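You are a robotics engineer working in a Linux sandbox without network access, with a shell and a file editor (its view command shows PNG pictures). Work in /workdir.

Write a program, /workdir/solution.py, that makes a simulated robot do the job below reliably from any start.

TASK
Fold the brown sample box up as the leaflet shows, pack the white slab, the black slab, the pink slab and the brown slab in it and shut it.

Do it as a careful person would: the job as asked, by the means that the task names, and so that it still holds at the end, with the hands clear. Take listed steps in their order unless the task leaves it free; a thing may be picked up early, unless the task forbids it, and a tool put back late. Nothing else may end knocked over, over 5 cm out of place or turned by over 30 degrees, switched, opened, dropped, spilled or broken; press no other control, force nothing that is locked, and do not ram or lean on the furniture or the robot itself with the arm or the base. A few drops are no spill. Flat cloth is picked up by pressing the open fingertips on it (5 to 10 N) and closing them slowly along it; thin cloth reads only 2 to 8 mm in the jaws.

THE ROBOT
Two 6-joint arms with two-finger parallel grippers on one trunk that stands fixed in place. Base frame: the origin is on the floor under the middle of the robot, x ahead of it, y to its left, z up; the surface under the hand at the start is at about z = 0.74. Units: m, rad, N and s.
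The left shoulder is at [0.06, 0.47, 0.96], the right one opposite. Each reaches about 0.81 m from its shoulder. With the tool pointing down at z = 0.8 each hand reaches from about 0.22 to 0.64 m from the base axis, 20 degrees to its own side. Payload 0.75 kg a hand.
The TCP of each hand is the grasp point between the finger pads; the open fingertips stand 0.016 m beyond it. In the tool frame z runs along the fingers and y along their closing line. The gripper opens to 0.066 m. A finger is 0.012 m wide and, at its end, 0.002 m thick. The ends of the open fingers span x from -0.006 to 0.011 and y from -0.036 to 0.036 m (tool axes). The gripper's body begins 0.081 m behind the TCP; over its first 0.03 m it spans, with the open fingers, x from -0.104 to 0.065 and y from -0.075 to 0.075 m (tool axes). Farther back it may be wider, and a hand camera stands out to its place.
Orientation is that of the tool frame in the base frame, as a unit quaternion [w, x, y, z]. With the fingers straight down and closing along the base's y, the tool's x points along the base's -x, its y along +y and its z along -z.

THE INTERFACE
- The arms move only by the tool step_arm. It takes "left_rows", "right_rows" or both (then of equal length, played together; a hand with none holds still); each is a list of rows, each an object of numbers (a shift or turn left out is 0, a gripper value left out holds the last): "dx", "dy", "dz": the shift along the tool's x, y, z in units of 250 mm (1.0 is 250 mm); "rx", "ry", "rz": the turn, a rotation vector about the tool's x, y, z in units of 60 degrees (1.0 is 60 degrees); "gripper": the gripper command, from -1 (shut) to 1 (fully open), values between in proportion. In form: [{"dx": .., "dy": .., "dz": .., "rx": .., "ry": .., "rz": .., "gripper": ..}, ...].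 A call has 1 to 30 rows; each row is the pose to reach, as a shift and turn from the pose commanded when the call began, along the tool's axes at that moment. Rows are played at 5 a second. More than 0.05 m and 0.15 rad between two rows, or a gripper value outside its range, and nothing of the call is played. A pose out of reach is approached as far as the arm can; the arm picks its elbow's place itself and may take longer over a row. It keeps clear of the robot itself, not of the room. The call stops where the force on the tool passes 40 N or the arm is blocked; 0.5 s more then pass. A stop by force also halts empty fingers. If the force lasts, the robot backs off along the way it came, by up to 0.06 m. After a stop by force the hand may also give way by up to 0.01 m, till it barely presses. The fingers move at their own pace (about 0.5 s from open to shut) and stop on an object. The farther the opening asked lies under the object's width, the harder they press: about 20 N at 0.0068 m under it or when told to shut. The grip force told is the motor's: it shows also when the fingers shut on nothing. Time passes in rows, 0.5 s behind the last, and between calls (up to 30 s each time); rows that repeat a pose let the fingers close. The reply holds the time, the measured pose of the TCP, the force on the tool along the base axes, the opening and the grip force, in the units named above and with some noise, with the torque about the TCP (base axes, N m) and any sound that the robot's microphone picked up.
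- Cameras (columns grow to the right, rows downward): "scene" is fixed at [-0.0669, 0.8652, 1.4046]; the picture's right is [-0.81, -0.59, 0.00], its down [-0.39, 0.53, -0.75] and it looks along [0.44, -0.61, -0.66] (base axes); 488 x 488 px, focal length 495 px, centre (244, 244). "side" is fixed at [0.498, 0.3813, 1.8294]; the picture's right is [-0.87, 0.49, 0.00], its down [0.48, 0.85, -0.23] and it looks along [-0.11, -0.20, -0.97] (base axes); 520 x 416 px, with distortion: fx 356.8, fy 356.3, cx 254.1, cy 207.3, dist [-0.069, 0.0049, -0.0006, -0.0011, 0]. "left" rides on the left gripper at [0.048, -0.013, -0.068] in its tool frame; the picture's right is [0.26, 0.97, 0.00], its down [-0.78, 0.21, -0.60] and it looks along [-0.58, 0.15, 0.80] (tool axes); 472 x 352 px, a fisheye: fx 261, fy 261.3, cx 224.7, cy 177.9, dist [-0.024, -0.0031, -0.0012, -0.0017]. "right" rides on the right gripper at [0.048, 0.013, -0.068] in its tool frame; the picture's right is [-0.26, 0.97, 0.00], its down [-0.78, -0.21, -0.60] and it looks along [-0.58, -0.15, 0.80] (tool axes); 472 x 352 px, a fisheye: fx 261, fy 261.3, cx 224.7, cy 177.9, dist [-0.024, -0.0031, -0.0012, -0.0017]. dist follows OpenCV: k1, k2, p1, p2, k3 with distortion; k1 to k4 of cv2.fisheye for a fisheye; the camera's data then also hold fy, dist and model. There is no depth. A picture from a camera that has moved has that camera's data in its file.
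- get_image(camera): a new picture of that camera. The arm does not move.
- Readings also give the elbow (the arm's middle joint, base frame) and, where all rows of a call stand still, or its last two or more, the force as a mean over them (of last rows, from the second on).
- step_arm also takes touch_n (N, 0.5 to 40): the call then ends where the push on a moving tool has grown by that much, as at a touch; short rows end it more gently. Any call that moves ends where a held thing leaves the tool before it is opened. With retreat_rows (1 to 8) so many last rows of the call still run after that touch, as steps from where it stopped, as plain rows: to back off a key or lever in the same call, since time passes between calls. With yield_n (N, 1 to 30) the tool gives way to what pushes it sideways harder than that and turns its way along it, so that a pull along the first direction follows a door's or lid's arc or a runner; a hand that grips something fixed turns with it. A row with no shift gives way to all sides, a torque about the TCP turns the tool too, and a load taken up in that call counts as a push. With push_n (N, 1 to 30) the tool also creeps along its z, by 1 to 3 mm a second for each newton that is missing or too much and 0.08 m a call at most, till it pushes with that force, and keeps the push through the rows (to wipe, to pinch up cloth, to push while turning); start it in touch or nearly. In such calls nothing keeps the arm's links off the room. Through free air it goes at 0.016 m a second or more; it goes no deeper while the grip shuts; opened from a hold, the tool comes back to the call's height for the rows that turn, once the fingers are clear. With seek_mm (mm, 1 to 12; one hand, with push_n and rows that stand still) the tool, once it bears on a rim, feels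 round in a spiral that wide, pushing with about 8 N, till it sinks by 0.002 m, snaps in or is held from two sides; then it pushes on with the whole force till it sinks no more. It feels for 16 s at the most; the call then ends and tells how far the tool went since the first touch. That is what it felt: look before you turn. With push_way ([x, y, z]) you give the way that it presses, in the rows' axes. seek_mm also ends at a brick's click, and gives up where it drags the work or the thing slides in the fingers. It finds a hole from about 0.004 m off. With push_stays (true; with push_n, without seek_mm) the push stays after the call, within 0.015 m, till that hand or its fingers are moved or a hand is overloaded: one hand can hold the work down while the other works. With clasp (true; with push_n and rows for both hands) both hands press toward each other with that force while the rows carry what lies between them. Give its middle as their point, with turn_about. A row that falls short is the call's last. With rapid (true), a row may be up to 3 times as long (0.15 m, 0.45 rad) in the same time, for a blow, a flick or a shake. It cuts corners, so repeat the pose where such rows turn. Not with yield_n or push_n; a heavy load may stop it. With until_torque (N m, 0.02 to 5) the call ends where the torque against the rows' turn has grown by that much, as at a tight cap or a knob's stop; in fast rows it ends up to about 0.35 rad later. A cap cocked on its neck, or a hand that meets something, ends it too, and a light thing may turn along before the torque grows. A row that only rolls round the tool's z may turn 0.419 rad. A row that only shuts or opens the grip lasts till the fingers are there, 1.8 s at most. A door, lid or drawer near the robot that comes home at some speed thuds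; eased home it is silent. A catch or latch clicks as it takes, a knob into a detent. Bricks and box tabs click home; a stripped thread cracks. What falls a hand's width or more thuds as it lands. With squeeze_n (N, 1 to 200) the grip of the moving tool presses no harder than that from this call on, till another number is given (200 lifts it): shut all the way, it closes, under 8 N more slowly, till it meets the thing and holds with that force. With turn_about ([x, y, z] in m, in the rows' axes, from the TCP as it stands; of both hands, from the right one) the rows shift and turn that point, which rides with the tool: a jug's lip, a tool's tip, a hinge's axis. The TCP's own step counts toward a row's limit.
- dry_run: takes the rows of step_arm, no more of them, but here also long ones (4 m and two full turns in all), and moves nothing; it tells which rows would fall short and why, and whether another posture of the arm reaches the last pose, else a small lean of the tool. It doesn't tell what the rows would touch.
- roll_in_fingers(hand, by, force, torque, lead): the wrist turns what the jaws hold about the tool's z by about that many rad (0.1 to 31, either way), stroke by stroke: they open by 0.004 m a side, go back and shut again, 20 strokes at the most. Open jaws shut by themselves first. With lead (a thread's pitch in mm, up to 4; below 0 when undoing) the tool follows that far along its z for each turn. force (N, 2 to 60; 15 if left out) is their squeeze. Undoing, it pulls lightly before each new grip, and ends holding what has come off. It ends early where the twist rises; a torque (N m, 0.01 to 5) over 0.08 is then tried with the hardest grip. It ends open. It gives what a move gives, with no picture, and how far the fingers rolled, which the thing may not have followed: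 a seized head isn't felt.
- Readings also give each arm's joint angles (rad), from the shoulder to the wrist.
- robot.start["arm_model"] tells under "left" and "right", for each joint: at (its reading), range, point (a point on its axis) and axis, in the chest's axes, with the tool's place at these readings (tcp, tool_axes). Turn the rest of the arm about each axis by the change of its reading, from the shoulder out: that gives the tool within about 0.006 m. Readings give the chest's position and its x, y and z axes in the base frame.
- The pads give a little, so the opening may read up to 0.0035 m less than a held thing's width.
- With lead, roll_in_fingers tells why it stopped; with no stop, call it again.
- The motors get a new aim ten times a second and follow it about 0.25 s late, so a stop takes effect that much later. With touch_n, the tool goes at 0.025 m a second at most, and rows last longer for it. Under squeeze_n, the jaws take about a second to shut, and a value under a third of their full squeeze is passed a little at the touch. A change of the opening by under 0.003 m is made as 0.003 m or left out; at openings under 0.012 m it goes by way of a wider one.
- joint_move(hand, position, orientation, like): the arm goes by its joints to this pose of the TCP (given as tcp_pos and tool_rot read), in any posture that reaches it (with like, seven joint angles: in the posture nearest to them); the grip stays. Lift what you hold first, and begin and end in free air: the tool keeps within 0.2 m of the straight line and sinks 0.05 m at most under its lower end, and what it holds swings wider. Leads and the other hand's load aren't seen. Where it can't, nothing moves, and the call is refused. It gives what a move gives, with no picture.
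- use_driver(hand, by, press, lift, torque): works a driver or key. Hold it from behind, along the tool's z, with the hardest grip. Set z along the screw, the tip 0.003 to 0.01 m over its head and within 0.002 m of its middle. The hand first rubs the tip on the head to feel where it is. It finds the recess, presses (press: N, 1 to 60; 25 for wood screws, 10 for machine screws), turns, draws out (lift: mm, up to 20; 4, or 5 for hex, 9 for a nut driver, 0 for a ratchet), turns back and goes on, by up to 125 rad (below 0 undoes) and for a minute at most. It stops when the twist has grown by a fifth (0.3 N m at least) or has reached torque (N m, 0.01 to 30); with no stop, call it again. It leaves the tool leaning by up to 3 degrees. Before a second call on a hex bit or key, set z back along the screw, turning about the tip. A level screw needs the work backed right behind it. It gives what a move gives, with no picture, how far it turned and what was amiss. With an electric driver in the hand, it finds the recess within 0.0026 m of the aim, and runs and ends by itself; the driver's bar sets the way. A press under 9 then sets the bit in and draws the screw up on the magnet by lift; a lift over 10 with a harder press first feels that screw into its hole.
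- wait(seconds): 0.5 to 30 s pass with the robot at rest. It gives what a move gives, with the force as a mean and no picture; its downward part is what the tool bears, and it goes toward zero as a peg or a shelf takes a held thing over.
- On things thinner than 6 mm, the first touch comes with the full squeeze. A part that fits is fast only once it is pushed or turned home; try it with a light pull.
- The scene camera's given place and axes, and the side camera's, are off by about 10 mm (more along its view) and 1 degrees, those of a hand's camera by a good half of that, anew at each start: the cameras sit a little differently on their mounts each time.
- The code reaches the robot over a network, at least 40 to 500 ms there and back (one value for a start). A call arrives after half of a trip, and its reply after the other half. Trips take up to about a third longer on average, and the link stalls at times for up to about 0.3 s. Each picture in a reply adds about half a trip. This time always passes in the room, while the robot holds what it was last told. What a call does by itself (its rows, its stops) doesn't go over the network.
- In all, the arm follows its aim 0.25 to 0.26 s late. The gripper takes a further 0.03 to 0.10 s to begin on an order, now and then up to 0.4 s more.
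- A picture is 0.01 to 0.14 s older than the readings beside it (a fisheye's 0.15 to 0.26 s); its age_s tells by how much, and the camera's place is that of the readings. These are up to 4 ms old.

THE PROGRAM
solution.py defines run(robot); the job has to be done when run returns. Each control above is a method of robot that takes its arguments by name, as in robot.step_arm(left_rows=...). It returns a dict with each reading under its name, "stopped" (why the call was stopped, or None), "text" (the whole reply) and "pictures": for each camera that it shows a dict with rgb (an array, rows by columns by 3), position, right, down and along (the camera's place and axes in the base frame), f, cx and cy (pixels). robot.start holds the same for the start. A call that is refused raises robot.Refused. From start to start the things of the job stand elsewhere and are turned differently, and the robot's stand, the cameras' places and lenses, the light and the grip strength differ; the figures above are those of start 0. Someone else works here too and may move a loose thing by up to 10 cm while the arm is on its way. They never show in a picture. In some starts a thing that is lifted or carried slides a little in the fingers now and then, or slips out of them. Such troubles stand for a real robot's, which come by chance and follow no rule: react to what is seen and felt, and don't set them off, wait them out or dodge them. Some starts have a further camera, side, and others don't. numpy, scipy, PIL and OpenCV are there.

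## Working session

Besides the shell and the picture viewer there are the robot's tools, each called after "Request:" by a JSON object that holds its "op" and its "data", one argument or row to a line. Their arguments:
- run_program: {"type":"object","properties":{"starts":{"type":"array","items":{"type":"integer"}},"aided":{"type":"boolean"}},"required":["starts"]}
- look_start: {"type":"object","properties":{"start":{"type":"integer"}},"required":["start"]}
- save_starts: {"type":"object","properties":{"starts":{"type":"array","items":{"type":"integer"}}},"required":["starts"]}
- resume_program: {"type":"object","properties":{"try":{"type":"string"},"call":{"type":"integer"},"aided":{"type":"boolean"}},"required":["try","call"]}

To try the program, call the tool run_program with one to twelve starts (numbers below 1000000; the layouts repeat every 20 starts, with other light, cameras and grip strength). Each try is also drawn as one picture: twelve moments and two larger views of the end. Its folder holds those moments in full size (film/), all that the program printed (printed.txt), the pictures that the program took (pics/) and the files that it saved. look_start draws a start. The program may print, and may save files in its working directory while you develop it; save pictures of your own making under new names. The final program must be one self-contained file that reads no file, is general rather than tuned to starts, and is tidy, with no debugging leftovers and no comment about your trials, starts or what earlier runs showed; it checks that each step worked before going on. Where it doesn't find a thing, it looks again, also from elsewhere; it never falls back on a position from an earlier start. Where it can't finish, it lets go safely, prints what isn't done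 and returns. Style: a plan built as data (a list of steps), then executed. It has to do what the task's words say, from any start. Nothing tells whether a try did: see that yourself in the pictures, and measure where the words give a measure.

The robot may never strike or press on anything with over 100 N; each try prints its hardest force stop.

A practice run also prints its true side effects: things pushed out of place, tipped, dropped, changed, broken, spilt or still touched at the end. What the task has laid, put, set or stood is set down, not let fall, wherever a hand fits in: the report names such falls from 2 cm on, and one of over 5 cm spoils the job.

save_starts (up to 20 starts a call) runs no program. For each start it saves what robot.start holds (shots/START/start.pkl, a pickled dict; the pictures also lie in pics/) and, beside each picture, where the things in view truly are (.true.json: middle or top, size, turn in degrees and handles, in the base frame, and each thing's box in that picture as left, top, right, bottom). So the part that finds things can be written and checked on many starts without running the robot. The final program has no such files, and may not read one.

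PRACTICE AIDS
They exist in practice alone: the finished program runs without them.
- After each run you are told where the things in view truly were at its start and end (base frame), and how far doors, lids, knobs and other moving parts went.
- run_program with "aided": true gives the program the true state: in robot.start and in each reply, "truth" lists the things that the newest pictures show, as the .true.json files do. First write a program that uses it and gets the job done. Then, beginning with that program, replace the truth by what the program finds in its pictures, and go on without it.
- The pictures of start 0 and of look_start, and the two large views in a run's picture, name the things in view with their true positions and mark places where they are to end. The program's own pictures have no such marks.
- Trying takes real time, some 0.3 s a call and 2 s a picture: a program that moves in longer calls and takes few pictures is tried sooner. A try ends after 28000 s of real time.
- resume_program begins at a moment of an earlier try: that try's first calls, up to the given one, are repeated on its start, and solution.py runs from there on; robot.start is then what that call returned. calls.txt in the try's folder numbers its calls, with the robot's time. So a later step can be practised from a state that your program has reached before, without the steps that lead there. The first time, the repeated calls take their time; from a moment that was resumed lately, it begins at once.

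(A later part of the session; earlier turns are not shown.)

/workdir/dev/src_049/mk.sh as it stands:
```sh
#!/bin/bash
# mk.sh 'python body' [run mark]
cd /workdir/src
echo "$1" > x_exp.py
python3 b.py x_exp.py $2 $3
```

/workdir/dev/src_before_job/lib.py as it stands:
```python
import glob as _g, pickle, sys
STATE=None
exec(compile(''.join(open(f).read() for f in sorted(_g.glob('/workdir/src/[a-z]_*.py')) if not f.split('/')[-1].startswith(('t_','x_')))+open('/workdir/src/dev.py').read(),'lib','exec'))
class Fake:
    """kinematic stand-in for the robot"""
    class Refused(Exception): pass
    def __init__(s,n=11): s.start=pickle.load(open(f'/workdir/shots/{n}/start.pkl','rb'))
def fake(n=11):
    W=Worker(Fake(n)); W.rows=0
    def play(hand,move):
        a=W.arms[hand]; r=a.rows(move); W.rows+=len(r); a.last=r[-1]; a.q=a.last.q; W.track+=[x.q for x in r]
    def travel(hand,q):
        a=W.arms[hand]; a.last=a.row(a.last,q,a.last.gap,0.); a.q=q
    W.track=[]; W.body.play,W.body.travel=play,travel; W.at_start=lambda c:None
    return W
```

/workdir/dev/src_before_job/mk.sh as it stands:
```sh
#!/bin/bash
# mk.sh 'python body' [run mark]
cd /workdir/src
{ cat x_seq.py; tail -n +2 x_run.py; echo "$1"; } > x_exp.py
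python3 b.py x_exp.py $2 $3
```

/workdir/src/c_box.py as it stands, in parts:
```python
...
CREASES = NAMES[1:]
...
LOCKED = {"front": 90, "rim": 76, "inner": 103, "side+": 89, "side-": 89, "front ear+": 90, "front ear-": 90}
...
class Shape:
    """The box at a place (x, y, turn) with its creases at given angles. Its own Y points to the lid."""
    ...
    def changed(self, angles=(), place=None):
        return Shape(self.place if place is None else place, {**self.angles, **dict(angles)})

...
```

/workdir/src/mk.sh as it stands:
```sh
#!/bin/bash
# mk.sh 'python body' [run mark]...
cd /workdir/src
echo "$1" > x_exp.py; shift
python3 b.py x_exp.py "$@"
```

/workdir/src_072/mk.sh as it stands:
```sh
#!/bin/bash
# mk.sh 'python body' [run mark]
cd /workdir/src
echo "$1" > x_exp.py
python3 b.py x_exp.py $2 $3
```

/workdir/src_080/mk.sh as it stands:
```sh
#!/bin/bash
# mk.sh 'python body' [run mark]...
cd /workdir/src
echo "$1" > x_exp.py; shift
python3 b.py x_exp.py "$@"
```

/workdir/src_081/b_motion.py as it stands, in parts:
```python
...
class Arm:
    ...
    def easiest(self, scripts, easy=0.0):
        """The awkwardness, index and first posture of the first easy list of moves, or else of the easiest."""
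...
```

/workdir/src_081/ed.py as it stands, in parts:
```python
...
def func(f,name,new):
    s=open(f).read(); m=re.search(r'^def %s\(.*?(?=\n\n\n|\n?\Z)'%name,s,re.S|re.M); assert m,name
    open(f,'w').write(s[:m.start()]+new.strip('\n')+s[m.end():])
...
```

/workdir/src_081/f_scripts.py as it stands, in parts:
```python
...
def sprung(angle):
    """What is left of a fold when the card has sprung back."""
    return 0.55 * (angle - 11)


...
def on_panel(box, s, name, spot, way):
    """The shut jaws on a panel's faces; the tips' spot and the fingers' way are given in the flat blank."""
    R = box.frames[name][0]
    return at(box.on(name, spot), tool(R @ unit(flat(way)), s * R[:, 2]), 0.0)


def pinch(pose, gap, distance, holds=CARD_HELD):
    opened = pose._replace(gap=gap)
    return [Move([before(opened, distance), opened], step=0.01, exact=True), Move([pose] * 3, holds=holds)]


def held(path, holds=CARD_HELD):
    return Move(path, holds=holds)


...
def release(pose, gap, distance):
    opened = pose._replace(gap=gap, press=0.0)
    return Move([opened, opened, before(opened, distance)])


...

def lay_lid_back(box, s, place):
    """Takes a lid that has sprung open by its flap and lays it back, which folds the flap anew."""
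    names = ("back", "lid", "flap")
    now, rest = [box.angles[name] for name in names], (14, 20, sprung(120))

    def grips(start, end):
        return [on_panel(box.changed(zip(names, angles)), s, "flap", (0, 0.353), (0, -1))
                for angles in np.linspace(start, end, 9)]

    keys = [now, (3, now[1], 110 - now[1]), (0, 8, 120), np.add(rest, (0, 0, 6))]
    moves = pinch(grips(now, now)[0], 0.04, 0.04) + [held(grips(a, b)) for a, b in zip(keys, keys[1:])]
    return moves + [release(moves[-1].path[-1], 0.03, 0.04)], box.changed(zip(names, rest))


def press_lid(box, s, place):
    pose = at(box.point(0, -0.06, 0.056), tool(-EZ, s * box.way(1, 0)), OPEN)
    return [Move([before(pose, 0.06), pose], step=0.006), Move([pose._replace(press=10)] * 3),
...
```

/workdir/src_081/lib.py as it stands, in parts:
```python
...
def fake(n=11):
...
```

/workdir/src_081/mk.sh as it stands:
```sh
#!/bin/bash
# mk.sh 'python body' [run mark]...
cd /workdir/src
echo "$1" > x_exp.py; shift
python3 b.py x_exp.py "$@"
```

```bash
cd /workdir/src; cat lib.py | head -30; cat t_job.py | head -60; sed -n 1,267p b_motion.py
```

```text
import glob as _g, pickle, sys
STATE=None; OFFLINE=True
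exec(compile(''.join(open(f).read() for f in sorted(_g.glob('/workdir/src/[a-z]_*.py')) if not f.split('/')[-1].startswith(('t_','x_')))+open('/workdir/src/dev.py').read(),'lib','exec'))
class Fake:
    """kinematic stand-in for the robot"""
    class Refused(Exception): pass
    def __init__(s,n=11): s.start=pickle.load(open(f'/workdir/shots/{n}/start.pkl','rb'))
def fake(n=11):
    W=Job(Fake(n)); W.rows=0
    def play(hand,move):
        a=W.arms[hand]; r=a.rows(move); W.rows+=len(r); a.last=r[-1]; a.q=a.last.q; W.track+=[x.q for x in r]
    def travel(hand,q):
        a=W.arms[hand]; a.last=a.row(a.last,q,a.last.gap,0.); a.q=q
    W.track=[]; W.body.play,W.body.travel=play,travel; W.at_start=lambda c:None
    return W
# kinematic check of the whole job with a blind stand-in robot
from lib import *
import json,glob
from multiprocessing import Pool
def one(n):
    rng=np.random.default_rng(n); out=[]
    T={t['name']:t for f in glob.glob(f'../shots/{n%20}/pics/*.true.json') for t in json.load(open(f))['things']}; b=T['brown sample box']
    W=fake(n%20); W.world.x['left']=rng.normal(size=11)*ARM_SPREAD*[.1,.7,.7,1,1,1,.1,.1,.5,1,1]
    W.world.box=W.world.box.changed(place=np.array((*b['centre'][:2],np.radians(b['yaw'])))+rng.normal(size=3)*[.008,.008,.02])
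    W.picture=lambda c:None; W.look_closely=lambda:True; W.world.shows_inside=lambda v:False; W.see_slab=lambda h,n:0
    def settle(v,g,l): W.world.box=g[0].changed(place=g[0].place+rng.normal(size=3)*[.003,.003,.02]); return Fit(1,1)
    W.world.settle=settle
    for k in SLABS: W.world.x[k]=lying(T[k+' slab']['centre'],BOARD,np.radians(T[k+' slab']['yaw']))
    t=time.time(); steps=plan()
    try: W.go('right',[HIGH['right']]); execute(W,steps); return n,'ok',W.rows,round(time.time()-t)
    except (Failed,Lost) as e: return n,str(e)
if __name__=='__main__':
    for r in Pool(2).map(one,map(int,sys.argv[1:])): print(r)


# ---------------------------------------------------------------- moving

TIP, TIP_X, OPEN = 0.016, 0.0027, 0.066
# How far each joint rests from its command (rad): at no load, and more for each m of the links' levers.
SAG = np.array([[0, -0.0017, -0.002, -0.0004, -0.0005, -0.001], [0, -0.0214, -0.0073, -0.08, -0.025, 0]])
FRICTION = np.array([[0.0025, 0.0085, 0.0059, 0.0015, 0.004, 0.0033], [0, 0.0112, 0.002, 0, 0, 0]])
LINK_WEIGHTS = np.array([[0, 1, 0, 0, 0, 0], [0, 1, 1, 0, 0, 0], [0, 1.3, 1.3, 1.3, 1.3, 0]])
STIFFNESS = np.array([80.0, 180.0, 330.0, 20.0, 50.0, 20.0])
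ROW_KEYS = ("dx", "dy", "dz", "rx", "ry", "rz")
FINGERS = np.array([(TIP_X, y, TIP) for y in (-0.003, 0.003)] + list(product((-0.02, 0.025), (-0.021, 0.021), [-0.04])))
GRIPPER = np.array([(0.06, 0, -0.06)] + list(product((-0.104, 0.065), (-0.075, 0.075), (-0.081, -0.111))))
NEAREST_X, PLATFORM_TOP, FARTHEST_X = 0.188, 0.868, 0.575

# A pose of the tool, with the jaws' gap and the force that the fingertips are to press down with.
Pose = namedtuple("Pose", "p R gap press", defaults=(0.0,))
# Poses to pass through: the longest step and turn per row, whether the jaws are to wait for the arm, the range that
# the gap has to lie in afterwards, whether the last pose is to be met exactly, and a test of the arm's readings
# that makes the move needless.
Move = namedtuple("Move", "path step turn in_step holds exact unless", defaults=(0.025, 0.11, False, None, False, None))
# One row: the joints that are aimed at, the gap, the press, the way each joint last went, and the pose to command.
Row = namedtuple("Row", "q gap press side command")


def between(a, b, step, angle):
    """Poses from a to b, without a."""
    w = rotvec(b.R @ a.R.T)
    n = max(1, math.ceil(max(np.linalg.norm(b.p - a.p) / step, np.linalg.norm(w) / angle,
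                             abs(b.press - a.press) / 5) - 1e-6))
    return [Pose(a.p + (b.p - a.p) * s, rot(w * s) @ a.R, a.gap + (b.gap - a.gap) * s,
                 a.press + (b.press - a.press) * s) for s in np.arange(1, n + 1) / n]


def hull(pose):
    """Points round the gripper, the two fingertips first."""
    return np.vstack([FINGERS + np.sign(FINGERS) * EY * pose.gap / 2, GRIPPER]) @ pose.R.T + pose.p


def on_platform(pose):
    """How far the gripper would reach into the robot's own platform."""
    x, _, z = hull(pose).T
    return max(0, np.max(np.minimum(NEAREST_X - x, PLATFORM_TOP - z)))


def cramped(pose):
    """How far the gripper would reach into the table, or into where the leaflet may stand."""
    x, y, z = hull(pose).T
    return max(0, TABLE + 0.003 - z[2:].min(), np.max(np.minimum(x - FARTHEST_X - 0.35 * (z - TABLE), y + 0.03)))


def levers(hand, q):
    """The weighted levers of upper arm, forearm and hand about each joint."""
    p, _, points, axes = chain(hand, q)
    middles = (points[1:4] + np.vstack([points[2:4], p])) / 2
    return np.sum(np.cross(axes, points - middles[:, None])[..., 2] * LINK_WEIGHTS, 0)


class Arm:
    """One arm's aim, and the command that makes its soft joints come to rest on that aim."""

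    def __init__(self, hand, reply, world):
        self.hand, self.world = hand, world
        self.read(reply)
        self.bias, self.nudge = np.zeros((2, 6)), np.zeros(6)
        self.last = self.row(Row(self.q, self.gap, 0.0, np.zeros(6), None), self.q, self.gap, 0.0)

    def read(self, reply):
        self.q = joints_of(reply, self.hand)
        self.gap, self.force = reply[self.hand + "_finger_gap"], reply[self.hand + "_wrist_force"]

    def pose_at(self, q, gap, press=0.0):
        """Where the tool truly is when the joints read q."""
        error = self.world.x[self.hand]
        p, R = fk(self.hand, q + error[:6])
        return Pose(p + error[6:9], R, gap, press)

    @property
    def aim(self):
        return self.pose_at(*self.last[:3])

    def postures(self, pose):
        error = self.world.x[self.hand]
        return [q - error[:6] for q in ik(self.hand, pose.p - error[6:9], pose.R)]

    def solve(self, pose, near):
        q = min(self.postures(pose), key=lambda q: np.sum(wrapped(q - near) ** 2), default=None)
        if q is None:
            raise Failed("the %s hand cannot reach %s" % (self.hand, pose.p.round(3)))
        return near + wrapped(q - near)

    def bend(self, pose, q):
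        """The joints that come nearest to the pose with the forearm's roll as it is in q."""
        q, free, weight = q.copy(), [0, 1, 2, 4, 5], np.array([100.0] * 3 + [1.0] * 3)
        for _ in range(5):
            here = self.pose_at(q, pose.gap)
            miss = np.r_[pose.p - here.p, rotvec(pose.R @ here.R.T)] * weight
            q[free] += np.linalg.lstsq(jacobian(self.hand, q)[:, free] * weight[:, None], miss, rcond=None)[0]
        return q

    def follow(self, poses, start):
        """The joints along the poses; where the wrist comes straight, it passes through instead of whirling."""
        qs = [start]
        for pose in poses:
            qs.append(self.solve(pose, qs[-1]))
        bends = np.array(qs)[:, 4]
        if np.abs(bends).min() > 0.13 and bends[0] * bends[-1] > 0:
            return qs[1:]
        end = min(self.postures(poses[-1]), key=lambda q: abs(wrapped(q[3] - start[3])))
        roll = wrapped(end[3] - start[3]) * np.clip(abs(end[4]) / 0.1 - 1, 0, 1)
        share = np.cumsum([np.linalg.norm(a[:3] - b[:3]) + 1e-6 for a, b in zip(qs, qs[1:])])
        qs = [start]
        for pose, s in zip(poses, share / share[-1]):
            qs.append(self.bend(pose, np.r_[qs[-1][:3], start[3] + roll * s, qs[-1][4:]]))
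        return qs[1:]

    def track(self, move, pose, q):
        """The poses and joints of a move's rows, spaced more closely if a joint would have to hurry."""
        def spaced(factor):
            poses = [p for a, b in zip([pose] + move.path, move.path)
                     for p in between(a, b, move.step / factor, move.turn / factor)]
            return poses, self.follow(poses, q)

        poses, qs = spaced(1)
        hurry = np.abs(np.diff([q] + qs, axis=0)).max() / 0.25
        return (poses, qs) if hurry < 1 else spaced(min(4, 2 * hurry))

    def awkwardness(self, moves, start):
        """How badly the moves suit the arm when it begins them in this posture."""
        poses, qs = [moves[0].path[0]], [start]
        try:
            for move in moves:
                more_poses, more_qs = self.track(move, poses[-1], qs[-1])
                poses, qs = poses + more_poses, qs + more_qs
        except Failed:
            return math.inf
        qs = np.array(qs)
        if leeway(qs) < 0.03:
            return math.inf
        astray = max(np.linalg.norm(self.pose_at(q, 0).R - pose.R) for q, pose in zip(qs, poses))
        barred = max(on_platform(Pose(*fk(self.hand, q), pose.gap)) for q, pose in zip(qs, poses))
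        return (2000 * barred + 100 * max(map(cramped, poses)) + 10 * astray + 5 * max(0, 0.3 - leeway(qs))
                + 2 * max(0, 0.35 - np.abs(qs[:, 4]).min()) + 5 * max(0, 0.5 - qs[:, 2].min())
                + 0.2 * np.abs(qs[:, 3]).max() + 0.1 * np.abs(qs[:, 5]).max())

    def easiest(self, scripts, easy=0.0):
        """The awkwardness, index and first posture of the first easy list of moves, or else of the easiest."""
        best = (math.inf, None, None)
        for index, moves in enumerate(scripts):
            for q in self.postures(moves[0].path[0]):
                best = min(best, (self.awkwardness(moves, q), index, q), key=lambda option: option[0])
            if best[0] < easy:
                break
        return best

    def row(self, last, q, gap, press):
        side = np.clip(last.side + (q - last.q) / 0.002, -1, 1)
        load = jacobian(self.hand, q).T @ np.r_[-EZ, np.cross(fk(self.hand, q)[1][:, 2] * TIP, -EZ)] * press
        lever = levers(self.hand, q)
        sag, friction = self.bias + [SAG[0] + SAG[1] * lever, FRICTION[0] + FRICTION[1] * np.abs(lever)]
        return Row(q, gap, press, side, fk(self.hand, q + self.nudge + sag + friction * side + load / STIFFNESS))

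    def rows(self, move):
        rows = [self.last]
        for pose, q in zip(*self.track(move, self.aim, self.last.q)):
            old = rows[-1]
            for count in range(max(1, math.ceil(np.abs(q - old.q).max() / 0.25)), 100):
                new = [old]
                for s in np.arange(1, count + 1) / count:
                    new.append(self.row(new[-1], *(a + (b - a) * s for a, b in zip(old, (q, pose.gap, pose.press)))))
                if all(np.linalg.norm(a.command[0] - b.command[0]) < 0.04
                       and np.linalg.norm(rotvec(a.command[1] @ b.command[1].T)) < 0.14 for a, b in zip(new, new[1:])):
                    break
            rows += new[1:]
        if move.in_step:
            return [row._replace(gap=before.gap) for before, row in zip(rows, rows[1:] + rows[-1:])]
        return rows[1:]

    def trim(self, gain=0.25):
        """In free air: learns what is left between aim and reading, for the way that each joint has just gone."""
        left = np.clip(self.last.q - self.q, -0.02, 0.02) * (np.abs(self.last.side) > 0.9)
        self.bias = self.bias + gain / 2 * np.array([left, left * self.last.side])


class Body:
    """Moves the arms."""

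    def __init__(self, robot, world):
        self.robot, self.reply, self.clicks = robot, robot.start, 0
        self.arms = {hand: Arm(hand, robot.start, world) for hand in HANDS}

    def call(self, control, **arguments):
        try:
            self.reply = getattr(self.robot, control)(**arguments)
        except self.robot.Refused as refusal:
            raise Failed(str(refusal))
        for arm in self.arms.values():
            arm.read(self.reply)
        self.clicks += " ".join(re.findall(r"heard:.*", self.reply["text"])).count("click")
        return self.reply

    def play(self, hand, move):
        """Makes the move; it has failed if the arm is stopped or the jaws do not hold what they should."""
        arm = self.arms[hand]
        if move.unless and move.unless(arm):
            return
        rows, restarts = arm.rows(move), 0
        while rows:
            p0, R0 = arm.last.command
            part = [dict(zip(ROW_KEYS, np.r_[R0.T @ (p - p0) / 0.25, rotvec(R0.T @ R) / math.radians(60)].tolist()),
                         gripper=float(np.clip(2 * gap / OPEN - 1, -1, 1))) for _, gap, _, _, (p, R) in rows[:30]]
            reply = self.call("step_arm", **{hand + "_rows": part})
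            short = re.search(r"out of reach.*", reply["text"])
            trouble = reply["stopped"] or (short and short.group(0))
            found = re.search(r"row (\d+)", reply["stopped"] or "")
            done = min(int(found.group(1)), len(part)) if found else len(part)
            arm.last, rows = rows[done - 1], rows[done - bool(trouble):]
            if trouble:
                restarts += 1
                if restarts > 4 or not self.takes_up(hand, move, trouble):
                    arm.last = arm.last._replace(q=arm.q, press=0.0, command=pose_of(self.reply, hand))
                    raise Failed(trouble)
        if move.holds and not move.holds[0] < arm.gap < move.holds[1]:
            raise Failed("the %s hand's jaws stand at %.1f mm" % (hand, arm.gap * 1000))
        if move.exact:
            self.home_in(hand)

    def takes_up(self, hand, move, trouble):
        """Card that slides between the jaws stops a call as if it had left them. If it has not, the move goes on."""
        arm = self.arms[hand]
        for _ in range(2):
            if "left the tool" not in trouble or move.holds and arm.gap < move.holds[0]:
                break
            trouble = self.set_out(hand, arm.last)["stopped"]
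            if not trouble:
                return True
        return False

    def home_in(self, hand):
        """In free air: corrects the command till the readings show the fingertips at their aim."""
        arm = self.arms[hand]
        aim = arm.aim
        for _ in range(3):
            if np.linalg.norm(hull(arm.pose_at(arm.q, aim.gap))[:2] - hull(aim)[:2], axis=1).max() < 0.0012:
                break
            left = arm.last.q - arm.q
            arm.nudge = np.clip(arm.nudge + left * (left * arm.last.side > 0), -0.012, 0.012)
            arm.last = arm.last._replace(q=arm.q)
            self.play(hand, Move([aim]))

    def set_out(self, hand, row):
        """Commands a row by the joints, whatever was commanded before."""
        position, axes = row.command
        return self.call("joint_move", hand=hand, position=position.tolist(),
                         orientation=np.roll(Rotation.from_matrix(axes).as_quat(), 1).tolist(),
                         like=np.insert(row.q * SIGNS[hand], 2, 0).tolist())

    def travel(self, hand, q):
        """Goes through free air to a posture, straight in the joints."""
        arm = self.arms[hand]
        arm.nudge = np.zeros(6)
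        row = arm.row(arm.last, q, arm.last.gap, 0.0)
        reply = self.set_out(hand, row)
        arm.last = row
        if reply["stopped"] or np.abs(wrapped(arm.q - q)).max() > 0.3:
            arm.last = row._replace(q=arm.q, command=pose_of(reply, hand) if reply["stopped"] else row.command)
            raise Failed(reply["stopped"] or "the %s arm took another posture" % hand)
```

```bash
cd /workdir; ./e.sh <<'E'
func('f_scripts.py','lay_lid_back','''def lay_lid_back(box, s, place):
    """Takes a lid that has sprung open by its flap, straightens it and folds the flap anew. The back wall is kept
    well up: it has to rise before the lid bends, or the wings would run into the back ears."""
    names = ("back", "lid", "flap")
    now = [box.angles[name] for name in names]
    back = min(now[0], 28)
    rest = (back + 4, 18, sprung(120))

    def grips(start, end):
        return [on_panel(box.changed(zip(names, angles)), s, "flap", (0, 0.353), (0, -1))
                for angles in np.linspace(start, end, 9)]

    keys = [now, (back, 10, 90), (back, 10, 120), np.add(rest, (0, 0, 6))]
    moves = pinch(grips(now, now)[0], 0.04, 0.04) + [held(grips(a, b)) for a, b in zip(keys, keys[1:])]
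    return moves + [release(moves[-1].path[-1], 0.03, 0.04)], box.changed(zip(names, rest))
''')
E
cd src; cat > t_back.py <<'E'
from lib import *
W=fake(3)
A={**{k:0 for k in CREASES},**LOCKED,'back ear+':85,'back ear-':85,'wing+':90,'wing-':90}
for ang in ((48,48,28),(48,52,22),(46,48,58),(35,17,30),(23,0,40)):
  for place in ((.375,.25,0),(.39,.265,.08),(.36,.235,-.08)):
    box=Shape(place,{**A,**dict(zip(('back','lid','flap'),ang))}); W.world.box=box
    print(ang,place,[round(W.arms['left'].easiest([lay_lid_back(box,s,place)[0]])[0],1) for s in (1,-1)])
E
python3 t_back.py
```

```text
(48, 48, 28) (0.375, 0.25, 0) [np.float64(0.5), np.float64(0.3)]
(48, 48, 28) (0.39, 0.265, 0.08) [np.float64(0.5), np.float64(0.3)]
(48, 48, 28) (0.36, 0.235, -0.08) [np.float64(0.6), np.float64(0.3)]
(48, 52, 22) (0.375, 0.25, 0) [np.float64(0.5), np.float64(0.3)]
(48, 52, 22) (0.39, 0.265, 0.08) [np.float64(0.5), np.float64(0.3)]
(48, 52, 22) (0.36, 0.235, -0.08) [np.float64(0.6), np.float64(0.3)]
(46, 48, 58) (0.375, 0.25, 0) [np.float64(1.1), np.float64(1.0)]
(46, 48, 58) (0.39, 0.265, 0.08) [np.float64(1.2), np.float64(1.1)]
(46, 48, 58) (0.36, 0.235, -0.08) [np.float64(1.1), np.float64(0.9)]
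(35, 17, 30) (0.375, 0.25, 0) [inf, np.float64(0.3)]
(35, 17, 30) (0.39, 0.265, 0.08) [inf, np.float64(0.3)]
(35, 17, 30) (0.36, 0.235, -0.08) [inf, np.float64(0.3)]
(23, 0, 40) (0.375, 0.25, 0) [inf, np.float64(0.3)]
(23, 0, 40) (0.39, 0.265, 0.08) [inf, np.float64(0.3)]
(23, 0, 40) (0.36, 0.235, -0.08) [inf, np.float64(0.3)]
```

```bash
cd /workdir/src; ./mk.sh "$(cat x_badshut.txt; echo "MODE='C'")" 081_start43 761 081_start27 749; grep -n "kept$" ../solution.py
```

```text
1288:    """Takes a lid that has sprung open by its flap, straightens it and folds the flap anew. The back wall is kept
```

Request:
{"op": "resume_program", "data": {
  "try": "081_start43",
  "call": 761,
  "aided": true
}}

```text
start 43: the program ran to its end; ended at 1680 s after 218 calls; force stops 2, the hardest at 43 N; side effects: none; picture: runs/087_start43/film.png
truly, at the start (base frame, m): brown sample box middle [0.413, 0.29, 0.741], turned 6.0 degrees; white slab middle [0.481, -0.088, 0.759], turned -40.0 degrees; brown sample box inside top [0.413, 0.292, 0.743], turned 6.0 degrees; black slab middle [0.548, -0.148, 0.759], turned -45.0 degrees; pink slab middle [0.551, -0.009, 0.759], turned -43.0 degrees; brown slab middle [0.618, -0.069, 0.759], turned -38.0 degrees; sage tin lid middle [0.43, -0.83, 0.933], turned 180.0 degrees; sage paint tin middle [0.43, -0.83, 0.865], turned 180.0 degrees; mixing pot middle [0.63, -0.83, 0.85], turned -90.0 degrees; brown sample box left side middle [0.296, 0.279, 0.741], turned to 0.0 degrees (shut 90.0, open 0.0); brown sample box left front ear middle [0.308, 0.157, 0.741], turned to -0.0 degrees (shut 90.0, open 0.0); brown sample box front wall middle [0.425, 0.169, 0.741], turned to -0.0 degrees (shut 90.0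, open 0.0); brown sample box wall top middle [0.428, 0.14, 0.741], turned to -0.0 degrees (shut 90.0, open 0.0); brown sample box left back ear middle [0.285, 0.4, 0.741], turned to 0.0 degrees (shut 90.0, open 0.0); brown sample box inner wall middle [0.43, 0.112, 0.741], turned to 0.0 degrees (shut 90.0, open 0.0); brown sample box back wall middle [0.401, 0.412, 0.741], turned to -0.0 degrees (shut 90.0, open 0.0)
truly, at the end (base frame, m): brown sample box middle [0.375, 0.25, 0.741], turned -2.0 degrees; white slab middle [0.412, 0.296, 0.753], turned -2.0 degrees; brown sample box inside top [0.375, 0.252, 0.743], turned -2.0 degrees; black slab middle [0.34, 0.299, 0.753], turned -2.0 degrees; pink slab middle [0.409, 0.217, 0.753], turned -2.0 degrees; brown slab middle [0.336, 0.219, 0.753], turned -2.0 degrees; brown sample box right lid wing middle [0.467, 0.43, 0.852], turned to 89.7 degrees (shut 90.0, open 0.0); brown sample box lid flap middle [0.381, 0.491, 0.93], turned to 63.1 degrees (shut 90.0, open 0.0); brown sample box right side middle [0.466, 0.248, 0.767], turned to 89.1 degrees (shut 90.0, open 0.0); brown sample box right back ear middle [0.441, 0.345, 0.767], turned to 82.3 degrees (shut 90.0, open 0.0); brown sample box lid middle [0.38, 0.447, 0.837], turned to 28.8 degrees (shut 90.0, open 0.0); brown sample box wall top middle [0.372, 0.157, 0.793], turned to 89.7 degrees (shut 90.0, open 0.0); brown sample box inner wall middle [0.372, 0.16, 0.767], turned to 89.5 degrees (shut 90.0, open 0.0); brown sample box front wall middle [0.372, 0.153, 0.767], turned to 89.4 degrees (shut 90.0, open 0.0); brown sample box left lid wing middle [0.292, 0.435, 0.852], turned to 88.8 degrees (shut 90.0, open 0.0); brown sample box back wall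 middle [0.378, 0.37, 0.752], turned to 25.0 degrees (shut 90.0, open 0.0)
truly, parts that move: brown sample box left side turns from 90 (shut) to 0 (open) degrees: 0 at the start, 0 to 89.3 on the way, 89.2 at the end; brown sample box left front ear turns from 90 (shut) to 0 (open) degrees: -0 at the start, -0 to 89.6 on the way, 89.6 at the end; brown sample box front wall turns from 90 (shut) to 0 (open) degrees: -0 at the start, -0 to 89.4 on the way, 89.4 at the end; brown sample box wall top turns from 90 (shut) to 0 (open) degrees: -0 at the start, -0 to 89.9 on the way, 89.7 at the end; brown sample box left back ear turns from 90 (shut) to 0 (open) degrees: 0 at the start, 0 to 98.8 on the way, 82.7 at the end; brown sample box inner wall turns from 90 (shut) to 0 (open) degrees: 0 at the start, 0 to 89.5 on the way, 89.5 at the end; brown sample box back wall turns from 90 (shut) to 0 (open) degrees: -0 at the start, -0 to 78.4 on the way, 25 at the end; brown sample box right side turns from 90 (shut) to 0 (open) degrees: 89.1 at the start, 89.1 to 89.2 on the way, 89.1 at the end
Trouble at 'shut the lid': @850 at 43 N (the readings are from after the stop); the commanded pose is now the measured one
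Trouble at 'shut the lid': @928 at 41 N (the readings are from after the stop); the commanded pose is now the measured one
STOPPED could not shut the lid
979 calls 474 s
```

```bash
cd /workdir; cat $(ls -d runs/0* | tail -1)/log.txt | cut -c1-220 | tail -n +10
```

```text
  survey#3 q0.92 B46 L50 d[-2 -1  1] W++5 | box 375,248 y0 
== lay the lid back (mark 789, 85 s)
  survey#4 q0.94 B48 L48 FL27 d[-2  0  1] W++7 | box 375,248 y0 
  standoff#5 True [-1.1  2.9 -0.8] q0.94 | box 375,248 y0 
  . e[ 0 -1  1] F[ 11 -10   2] g39.9 | box 375,248 y0 
  . e[ 0  0 -1] F[12 -9  2] g1.9/27 | box 375,248 y0 FL=28 
  . e[ 1 -2  0] F[ 3 -4  5] g1.9/28 | box 375,249 y0 BE-=83 BE+=82 B=18 L=24 FL=85 
  . e[ 0 -1  0] F[-10   5   3] g1.9/28 | box 375,250 y0 FL=115 
  . e[ 0  0 -2] F[-1 -2 -2] g1.9/27 | box 375,252 y0 B=26 L=27 FL=64 
  . e[ 1  1 -1] F[-1  0 -9] g29.9 | box 375,252 y0 L=30 FL=57 
  survey#6 q0.92 B25 L31 d[-2  0  0]  | box 375,252 y0 
== shut the lid (mark 819, 150 s)
  survey#7 q0.91 B25 L31 FL54 d[-2  1  0]  | box 375,252 y0 
  standoff#8 True [ 0.8 -0.4  0. ] q0.99 | box 375,252 y0 
  . e[0 0 0] F[3 1 6] g66.0 | box 375,252 y0 a7(+23) b1(-55) tip 228,214 
  . e[2 4 0] F[-12  11   1] g66.0 | box 376,249 y0 B=61 L=62 a6(+1) b61(-5) tip -22,198 
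  STOP@834 stopped in row 12 (left hand): the force on the tool passed its limit at 43 N (the readings are from after the
  . e[0 0 0] F[-2  2  2] g66.1 | box 384,169 y0 BE-=99 BE+=100 a47(+1) b38(-38) tip -25,198 
  . e[ 0 -1  6] F[-2  2 -8] g66.0 | box 384,169 y0 BE+=87 a38(+0) b43(-33) tip -20,202 
  . e[1 0 7] F[-2  2 -7] g66.0 | box 384,169 y0 BE-=87 B=55 a-2(-1) b66(-9) tip 4,215 
  find#9 [ 1.6 -6.3 -0.9] | box 384,169 y0 BE+=85 B=37 L=45 
  survey#10 q0.88 B34 L47 d[ 0 -1  0] W--7 | box 384,169 y0 
  FAILED stopped in row 12 (left hand): the force on the tool passed its limit at 43 N (the readings are from after the stop); the commanded pose is now the measured one
== lay the lid back (mark 850, 225 s)
  survey#11 q0.89 B36 L46 FL59 d[0 1 0] FL+5 W++8 W--7 | box 384,169 y0 
  standoff#12 True [ 1.3  0.1 -0.4] q0.98 | box 384,169 y0 
  . e[-1  0  0] F[ 2 -4  4] g25.3 | box 384,169 y0 
  . e[-1  1  0] F[ 2 -3  8] g1.9/28 | box 384,169 y0 
  . e[-1 -1 -1] F[  8 -11  -8] g2.0/28 | box 373,246 y-2 
  . e[ 0 -1  0] F[-3  2 -9] g19.9 | box 372,246 y-2 
  survey#13 q0.91  d[-1  2  1] FL+4 W++4 | box 372,246 y-2 
  standoff#14 True [-2.4  2.5 -0.5] q0.83 | box 372,246 y-2 
  . e[0 1 0] F[ 7 -7  1] g39.8 | box 372,246 y-2 
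  . e[ 0  1 -1] F[ 6 -5  0] g1.9/27 | box 372,246 y-2 L=42 
  . e[-1 -2 -1] F[ 3 -4  4] g1.9/27 | box 372,247 y-2 BE-=83 B=19 L=21 FL=86 
  . e[-1  1  0] F[-11   5   4] g1.9/27 | box 373,251 y-2 FL=116 
  . e[ 1  0 -2] F[-2 -2 -1] g1.9/27 | box 373,252 y-2 B=26 L=27 FL=63 
  . e[0 3 0] F[ 0  2 -8] g29.9 | box 373,252 y-2 
  survey#15 q0.92 B24 L31 d[-2  0  0]  | box 373,252 y-2 
== shut the lid (mark 897, 319 s)
  survey#16 q0.90 B24 L31 FL57 d[-2  1  0]  | box 373,252 y-2 
  standoff#17 True [ 0.9 -0.5 -0.1] q0.97 | box 373,252 y-2 
  . e[-1  1  0] F[3 0 6] g66.0 | box 373,252 y-2 a7(+23) b4(-56) tip 229,211 
  . e[1 3 1] F[-12  12   0] g66.0 | box 373,250 y-2 B=60 L=62 a4(-1) b63(-2) tip -20,197 
  STOP@912 stopped in row 11 (left hand): the force on the tool passed its limit at 41 N (the readings are from after the
  . e[0 0 0] F[ 6 -7  5] g66.0 | box 379,169 y-2 BE-=98 BE+=99 a46(+2) b40(-34) tip -25,194 
  . e[0 2 5] F[-1  2 -8] g66.0 | box 379,169 y-2 BE-=87 BE+=87 a39(+1) b45(-30) tip -18,199 
  . e[1 3 7] F[-1  1 -8] g66.0 | box 379,169 y-2 B=55 L=60 a-2(-1) b67(-4) tip 7,212 
  find#18 [ 4.5 -6.7  2.6] | box 379,169 y-2 BE-=85 BE+=85 B=36 L=44 
  survey#19 q0.89 B33 L47 d[ 0 -1  1] W++5 | box 379,169 y-2 
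  FAILED stopped in row 11 (left hand): the force on the tool passed its limit at 41 N (the readings are from after the stop); the commanded pose is now the measured one
== lay the lid back (mark 928, 388 s)
  survey#20 q0.89 B35 L45 FL64 d[0 0 1] W++8 W--4 | box 379,169 y-2 
  standoff#21 True [ 0.6  1.1 -0.2] q1.00 | box 379,169 y-2 
  . e[ 1  2 -1] F[-2  4 -8] g25.3 | box 379,169 y-2 
  . e[1 1 0] F[ 1 -1 -2] g1.9/28 | box 380,169 y-2 
  . e[ 0 -3  0] F[  8 -11   0] g2.0/27 | box 374,245 y-1 
  . e[0 0 0] F[-3  2 -8] g19.9 | box 374,245 y-1 
  survey#22 q0.90  d[-2  2  0] FL+10 | box 374,245 y-1 
  standoff#23 True [0.  2.7 0.2] q0.74 | box 374,245 y-1 
  . e[ 0 -1 -1] F[ 10 -10  -2] g39.8 | box 374,245 y-1 
  . e[ 0  0 -1] F[ 11 -10  -1] g1.9/28 | box 374,245 y-1 FL=71 
  . e[ 0 -2 -1] F[12 -6  0] g1.9/28 | box 374,247 y-1 B=19 L=21 FL=87 
  . e[ 0 -1  1] F[-11   5   3] g1.9/28 | box 374,249 y-1 FL=116 
  . e[ 1  0 -2] F[-1 -2 -2] g1.9/28 | box 375,250 y-2 B=25 L=27 FL=64 
  . e[ 0  2 -1] F[ 0  0 -8] g29.9 | box 375,250 y-2 
  survey#24 q0.92 B24 L30 d[-2  0  1]  | box 375,250 y-2 
end | box 375,250 y-2 
```

```bash
cd /workdir; ./e.sh <<'E'
func('f_scripts.py','lay_lid_back','''def lay_lid_back(box, s, place):
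    """Takes a lid that has sprung open by its flap, folds the flap anew and draws the lid straight on the upright back
    wall. That wall has to rise before the lid bends, or the wings would run into the back ears."""
    names = ("back", "lid", "flap")
    now, rest = [box.angles[name] for name in names], (38, 30, sprung(120))

    def grips(start, end):
        return [on_panel(box.changed(zip(names, angles)), s, "flap", (0, 0.353), (0, -1))
                for angles in np.linspace(start, end, 9)]

    keys = [now, (28, 10, 90), (28, 10, 120), (60, 10, 70), (90, 15, 55), rest]
    moves = pinch(grips(now, now)[0], 0.04, 0.04) + [held(grips(a, b)) for a, b in zip(keys, keys[1:])]
    return moves + [release(moves[-1].path[-1], 0.03, 0.04)], box.changed(zip(names, rest))
''')
E
cd src; python3 t_back.py;  ./mk.sh "$(cat x_badshut.txt; echo "MODE='C'; TRIES=2")" 081_start43 761 081_start27 749
```

```text
(48, 48, 28) (0.375, 0.25, 0) [np.float64(1.8), np.float64(1.6)]
(48, 48, 28) (0.39, 0.265, 0.08) [inf, inf]
(48, 48, 28) (0.36, 0.235, -0.08) [np.float64(1.7), np.float64(1.5)]
(48, 52, 22) (0.375, 0.25, 0) [np.float64(1.8), np.float64(1.6)]
(48, 52, 22) (0.39, 0.265, 0.08) [inf, inf]
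(48, 52, 22) (0.36, 0.235, -0.08) [np.float64(1.7), np.float64(1.5)]
(46, 48, 58) (0.375, 0.25, 0) [np.float64(1.8), np.float64(1.6)]
(46, 48, 58) (0.39, 0.265, 0.08) [inf, inf]
(46, 48, 58) (0.36, 0.235, -0.08) [np.float64(1.7), np.float64(1.5)]
(35, 17, 30) (0.375, 0.25, 0) [inf, np.float64(1.6)]
(35, 17, 30) (0.39, 0.265, 0.08) [inf, inf]
(35, 17, 30) (0.36, 0.235, -0.08) [inf, np.float64(1.5)]
(23, 0, 40) (0.375, 0.25, 0) [inf, np.float64(1.6)]
(23, 0, 40) (0.39, 0.265, 0.08) [inf, inf]
(23, 0, 40) (0.36, 0.235, -0.08) [inf, np.float64(1.5)]
```

Request:
{"op": "resume_program", "data": {
  "try": "081_start43",
  "call": 761,
  "aided": true
}}

```text
start 43: the program ran to its end; ended at 1439 s after 85 calls; force stops 0; side effects: none; picture: runs/088_start43/film.png
truly, at the start (base frame, m): brown sample box middle [0.413, 0.29, 0.741], turned 6.0 degrees; white slab middle [0.481, -0.088, 0.759], turned -40.0 degrees; brown sample box inside top [0.413, 0.292, 0.743], turned 6.0 degrees; black slab middle [0.548, -0.148, 0.759], turned -45.0 degrees; pink slab middle [0.551, -0.009, 0.759], turned -43.0 degrees; brown slab middle [0.618, -0.069, 0.759], turned -38.0 degrees; sage tin lid middle [0.43, -0.83, 0.933], turned 180.0 degrees; sage paint tin middle [0.43, -0.83, 0.865], turned 180.0 degrees; mixing pot middle [0.63, -0.83, 0.85], turned -90.0 degrees; brown sample box left side middle [0.296, 0.279, 0.741], turned to 0.0 degrees (shut 90.0, open 0.0); brown sample box left front ear middle [0.308, 0.157, 0.741], turned to -0.0 degrees (shut 90.0, open 0.0); brown sample box front wall middle [0.425, 0.169, 0.741], turned to -0.0 degrees (shut 90.0, open 0.0); brown sample box wall top middle [0.428, 0.14, 0.741], turned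 to -0.0 degrees (shut 90.0, open 0.0); brown sample box left back ear middle [0.285, 0.4, 0.741], turned to 0.0 degrees (shut 90.0, open 0.0); brown sample box inner wall middle [0.43, 0.112, 0.741], turned to 0.0 degrees (shut 90.0, open 0.0); brown sample box back wall middle [0.401, 0.412, 0.741], turned to -0.0 degrees (shut 90.0, open 0.0)
truly, at the end (base frame, m): brown sample box middle [0.374, 0.249, 0.741], turned 0.0 degrees; white slab middle [0.411, 0.295, 0.753], turned -1.0 degrees; brown sample box inside top [0.374, 0.251, 0.743], turned 0.0 degrees; black slab middle [0.339, 0.297, 0.753], turned 0.0 degrees; pink slab middle [0.409, 0.215, 0.753], turned -1.0 degrees; brown slab middle [0.336, 0.216, 0.753], turned 0.0 degrees; brown sample box wall top middle [0.374, 0.156, 0.793], turned to 89.7 degrees (shut 90.0, open 0.0); brown sample box right side middle [0.466, 0.249, 0.767], turned to 89.2 degrees (shut 90.0, open 0.0); brown sample box right lid wing middle [0.461, 0.351, 0.872], turned to 90.7 degrees (shut 90.0, open 0.0); brown sample box front wall middle [0.374, 0.153, 0.767], turned to 89.4 degrees (shut 90.0, open 0.0); brown sample box lid flap middle [0.375, 0.352, 0.98], turned to 25.9 degrees (shut 90.0, open 0.0); brown sample box lid middle [0.375, 0.372, 0.871], turned to 47.3 degrees (shut 90.0, open 0.0); brown sample box right back ear middle [0.438, 0.344, 0.767], turned to 86.2 degrees (shut 90.0, open 0.0); brown sample box left lid wing middle [0.287, 0.352, 0.872], turned to 89.9 degrees (shut 90.0, open 0.0); brown sample box left side middle [0.282, 0.25, 0.767], turned to 89.3 degrees (shut 90.0, open 0.0); brown sample box back wall middle [0.375, 0.363, 0.761], turned to 47.9 degrees (shut 90.0, open 0.0)
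truly, parts that move: brown sample box left side turns from 90 (shut) to 0 (open) degrees: 0 at the start, 0 to 89.4 on the way, 89.3 at the end; brown sample box left front ear turns from 90 (shut) to 0 (open) degrees: -0 at the start, -0 to -0 on the way, -0 at the end; brown sample box front wall turns from 90 (shut) to 0 (open) degrees: -0 at the start, -0 to 89.4 on the way, 89.4 at the end; brown sample box wall top turns from 90 (shut) to 0 (open) degrees: -0 at the start, -0 to 89.9 on the way, 89.7 at the end; brown sample box left back ear turns from 90 (shut) to 0 (open) degrees: 0 at the start, 0 to 88.8 on the way, 86.4 at the end; brown sample box inner wall turns from 90 (shut) to 0 (open) degrees: 0 at the start, 0 to 89.5 on the way, 89.5 at the end; brown sample box back wall turns from 90 (shut) to 0 (open) degrees: -0 at the start, -0 to 78.5 on the way, 47.9 at the end; brown sample box right side turns from 90 (shut) to 0 (open) degrees: 89.1 at the start, 89.1 to 89.2 on the way, 89.2 at the end
Trouble at 'lay the lid back': @817 the left hand has no room to work there
Trouble at 'lay the lid back': @845 the left hand has no room to work there
STOPPED could not lay the lid back
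846 calls 167 s
```

```bash
cd /workdir; cat $(ls -d runs/0* | tail -1)/log.txt | cut -c1-160 | tail -n +10
```

```text
  survey#3 q0.91 B47 L49 d[-2 -1  1] W++5 | box 375,248 y0 BE-=86 BE+=86 
== lay the lid back (mark 789, 74 s)
  survey#4 q0.92 B48 L48 FL27 d[-2  0  1] W++6 | box 375,248 y0 
  standoff#5 True [ 0.2  0.7 -0.4] q1.00 | box 375,248 y0 
  . e[0 0 0] F[ 2 -3  6] g24.7 | box 375,248 y0 
  . e[ 1 -1  0] F[ 2 -2  7] g1.9/27 | box 375,248 y0 
  . e[ 0 -2  0] F[  9 -11  -8] g1.9/28 | box 374,249 y0 
  . e[ 0  0 -1] F[-1  3 -9] g19.9 | box 374,249 y0 
  survey#6 q0.86  d[-2  3  0] BE++5 W++5 | box 374,249 y0 
  FAILED the left hand has no room to work there
== lay the lid back (mark 817, 119 s)
  survey#7 q0.93 B47 L49 FL26 d[-2  0  0]  | box 374,249 y0 
  standoff#8 True [ 1.7  0.7 -0.4] q0.96 | box 374,249 y0 
  . e[-1  0  0] F[ 1 -4  6] g25.5 | box 374,249 y0 
  . e[-1  0  0] F[ 0 -2  6] g1.9/28 | box 374,249 y0 
  . e[ 0 -1  0] F[ 6 -9 -2] g1.9/27 | box 374,249 y0 
  . e[ 0 -1 -1] F[-3  1 -9] g19.9 | box 374,249 y0 
  survey#9 q0.86  d[-2  3  0] BE++6 W++5 | box 374,249 y0 
  FAILED the left hand has no room to work there
end | box 374,249 y0 
```

```bash
cd /workdir/src; cat > t_back.py <<'E'
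from lib import *
W=fake(3)
A={**{k:0 for k in CREASES},**LOCKED,'back ear+':85,'back ear-':85,'wing+':90,'wing-':90}
names=('back','lid','flap')
def script(box,s,mid):
    now=[box.angles[n] for n in names]
    def grips(a,b): return [on_panel(box.changed(zip(names,x)),s,'flap',(0,.353),(0,-1)) for x in np.linspace(a,b,9)]
    keys=[now,(28,10,90),(28,10,120),*mid,(38,30,60)]
    return pinch(grips(now,now)[0],.04,.04)+[held(grips(a,b)) for a,b in zip(keys,keys[1:])]
for mid in ([(60,10,70),(90,15,55)],[(60,10,60),(90,15,40)],[(60,10,60),(88,15,30)],[(60,10,90),(88,15,80)],[(60,10,60),(80,15,50)],[(60,10,60),(75,15,50)]):
  out=[]
  for place in ((.375,.25,0),(.39,.265,.08),(.36,.235,-.08),(.36,.265,0),(.39,.235,0)):
    box=Shape(place,{**A,**dict(zip(names,(48,48,28)))}); W.world.box=box
    out.append(round(float(W.arms['left'].easiest([script(box,s,mid) for s in (1,-1)])[0]),1))
  print(mid,out)
E
python3 t_back.py
```

```text
[(60, 10, 70), (90, 15, 55)] [1.6, inf, 1.5, 1.4, inf]
[(60, 10, 60), (90, 15, 40)] [0.9, 1.0, 0.8, 0.7, 1.1]
[(60, 10, 60), (88, 15, 30)] [0.3, 0.3, 0.3, 0.3, 0.4]
[(60, 10, 90), (88, 15, 80)] [inf, inf, inf, inf, inf]
[(60, 10, 60), (80, 15, 50)] [0.5, 0.6, 0.4, 0.4, 0.7]
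[(60, 10, 60), (75, 15, 50)] [0.3, 0.3, 0.3, 0.3, 0.3]
```

```bash
cd /workdir; ./e.sh <<'E'
sub('f_scripts.py','(60, 10, 70), (90, 15, 55), rest]','(60, 10, 60), (86, 15, 46), rest]')
E
cd src; ./mk.sh "$(cat x_badshut.txt; echo "MODE='C'; TRIES=2")" 081_start43 761 081_start27 749; grep -c "(86, 15, 46)" ../solution.py
```

```text
1
```

Request:
{"op": "resume_program", "data": {
  "try": "081_start43",
  "call": 761,
  "aided": true
}}

```text
start 43: the program ran to its end; ended at 1553 s after 143 calls; force stops 1, the hardest at 40 N; side effects: none; picture: runs/089_start43/film.png
truly, at the start (base frame, m): brown sample box middle [0.413, 0.29, 0.741], turned 6.0 degrees; white slab middle [0.481, -0.088, 0.759], turned -40.0 degrees; brown sample box inside top [0.413, 0.292, 0.743], turned 6.0 degrees; black slab middle [0.548, -0.148, 0.759], turned -45.0 degrees; pink slab middle [0.551, -0.009, 0.759], turned -43.0 degrees; brown slab middle [0.618, -0.069, 0.759], turned -38.0 degrees; sage tin lid middle [0.43, -0.83, 0.933], turned 180.0 degrees; sage paint tin middle [0.43, -0.83, 0.865], turned 180.0 degrees; mixing pot middle [0.63, -0.83, 0.85], turned -90.0 degrees; brown sample box left side middle [0.296, 0.279, 0.741], turned to 0.0 degrees (shut 90.0, open 0.0); brown sample box left front ear middle [0.308, 0.157, 0.741], turned to -0.0 degrees (shut 90.0, open 0.0); brown sample box front wall middle [0.425, 0.169, 0.741], turned to -0.0 degrees (shut 90.0, open 0.0); brown sample box wall top middle [0.428, 0.14, 0.741], turned to -0.0 degrees (shut 90.0, open 0.0); brown sample box left back ear middle [0.285, 0.4, 0.741], turned to 0.0 degrees (shut 90.0, open 0.0); brown sample box inner wall middle [0.43, 0.112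, 0.741], turned to 0.0 degrees (shut 90.0, open 0.0); brown sample box back wall middle [0.401, 0.412, 0.741], turned to -0.0 degrees (shut 90.0, open 0.0)
truly, at the end (base frame, m): brown sample box middle [0.374, 0.254, 0.741], turned -2.0 degrees; white slab middle [0.412, 0.299, 0.753], turned -3.0 degrees; brown sample box inside top [0.374, 0.256, 0.743], turned -2.0 degrees; black slab middle [0.341, 0.303, 0.753], turned -2.0 degrees; pink slab middle [0.408, 0.22, 0.753], turned -2.0 degrees; brown slab middle [0.336, 0.223, 0.753], turned -2.0 degrees; brown sample box right lid wing middle [0.466, 0.401, 0.868], turned to 90.1 degrees (shut 90.0, open 0.0); brown sample box lid flap middle [0.38, 0.438, 0.961], turned to 56.9 degrees (shut 90.0, open 0.0); brown sample box right side middle [0.466, 0.251, 0.767], turned to 89.1 degrees (shut 90.0, open 0.0); brown sample box lid middle [0.38, 0.422, 0.858], turned to 35.4 degrees (shut 90.0, open 0.0); brown sample box right back ear middle [0.441, 0.348, 0.767], turned to 84.6 degrees (shut 90.0, open 0.0); brown sample box wall top middle [0.371, 0.161, 0.793], turned to 89.7 degrees (shut 90.0, open 0.0); brown sample box inner wall middle [0.372, 0.165, 0.767], turned to 89.5 degrees (shut 90.0, open 0.0); brown sample box front wall middle [0.371, 0.158, 0.767], turned to 89.4 degrees (shut 90.0, open 0.0); brown sample box left lid wing middle [0.292, 0.407, 0.868], turned to 89.0 degrees (shut 90.0, open 0.0); brown sample box back wall middle [0.378, 0.372, 0.757], turned to 35.8 degrees (shut 90.0, open 0.0)
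truly, parts that move: brown sample box left side turns from 90 (shut) to 0 (open) degrees: 0 at the start, 0 to 89.4 on the way, 89.1 at the end; brown sample box left front ear turns from 90 (shut) to 0 (open) degrees: -0 at the start, -0 to 89.6 on the way, 89.6 at the end; brown sample box front wall turns from 90 (shut) to 0 (open) degrees: -0 at the start, -0 to 89.4 on the way, 89.4 at the end; brown sample box wall top turns from 90 (shut) to 0 (open) degrees: -0 at the start, -0 to 89.9 on the way, 89.7 at the end; brown sample box left back ear turns from 90 (shut) to 0 (open) degrees: 0 at the start, 0 to 88.7 on the way, 84.6 at the end; brown sample box inner wall turns from 90 (shut) to 0 (open) degrees: 0 at the start, 0 to 89.5 on the way, 89.5 at the end; brown sample box back wall turns from 90 (shut) to 0 (open) degrees: -0 at the start, -0 to 78.4 on the way, 35.8 at the end; brown sample box right side turns from 90 (shut) to 0 (open) degrees: 89.1 at the start, 89.1 to 89.2 on the way, 89.1 at the end
Trouble at 'shut the lid': @855 at 40 N (the readings are from after the stop); the commanded pose is now the measured one
STOPPED could not shut the lid
904 calls 280 s
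```

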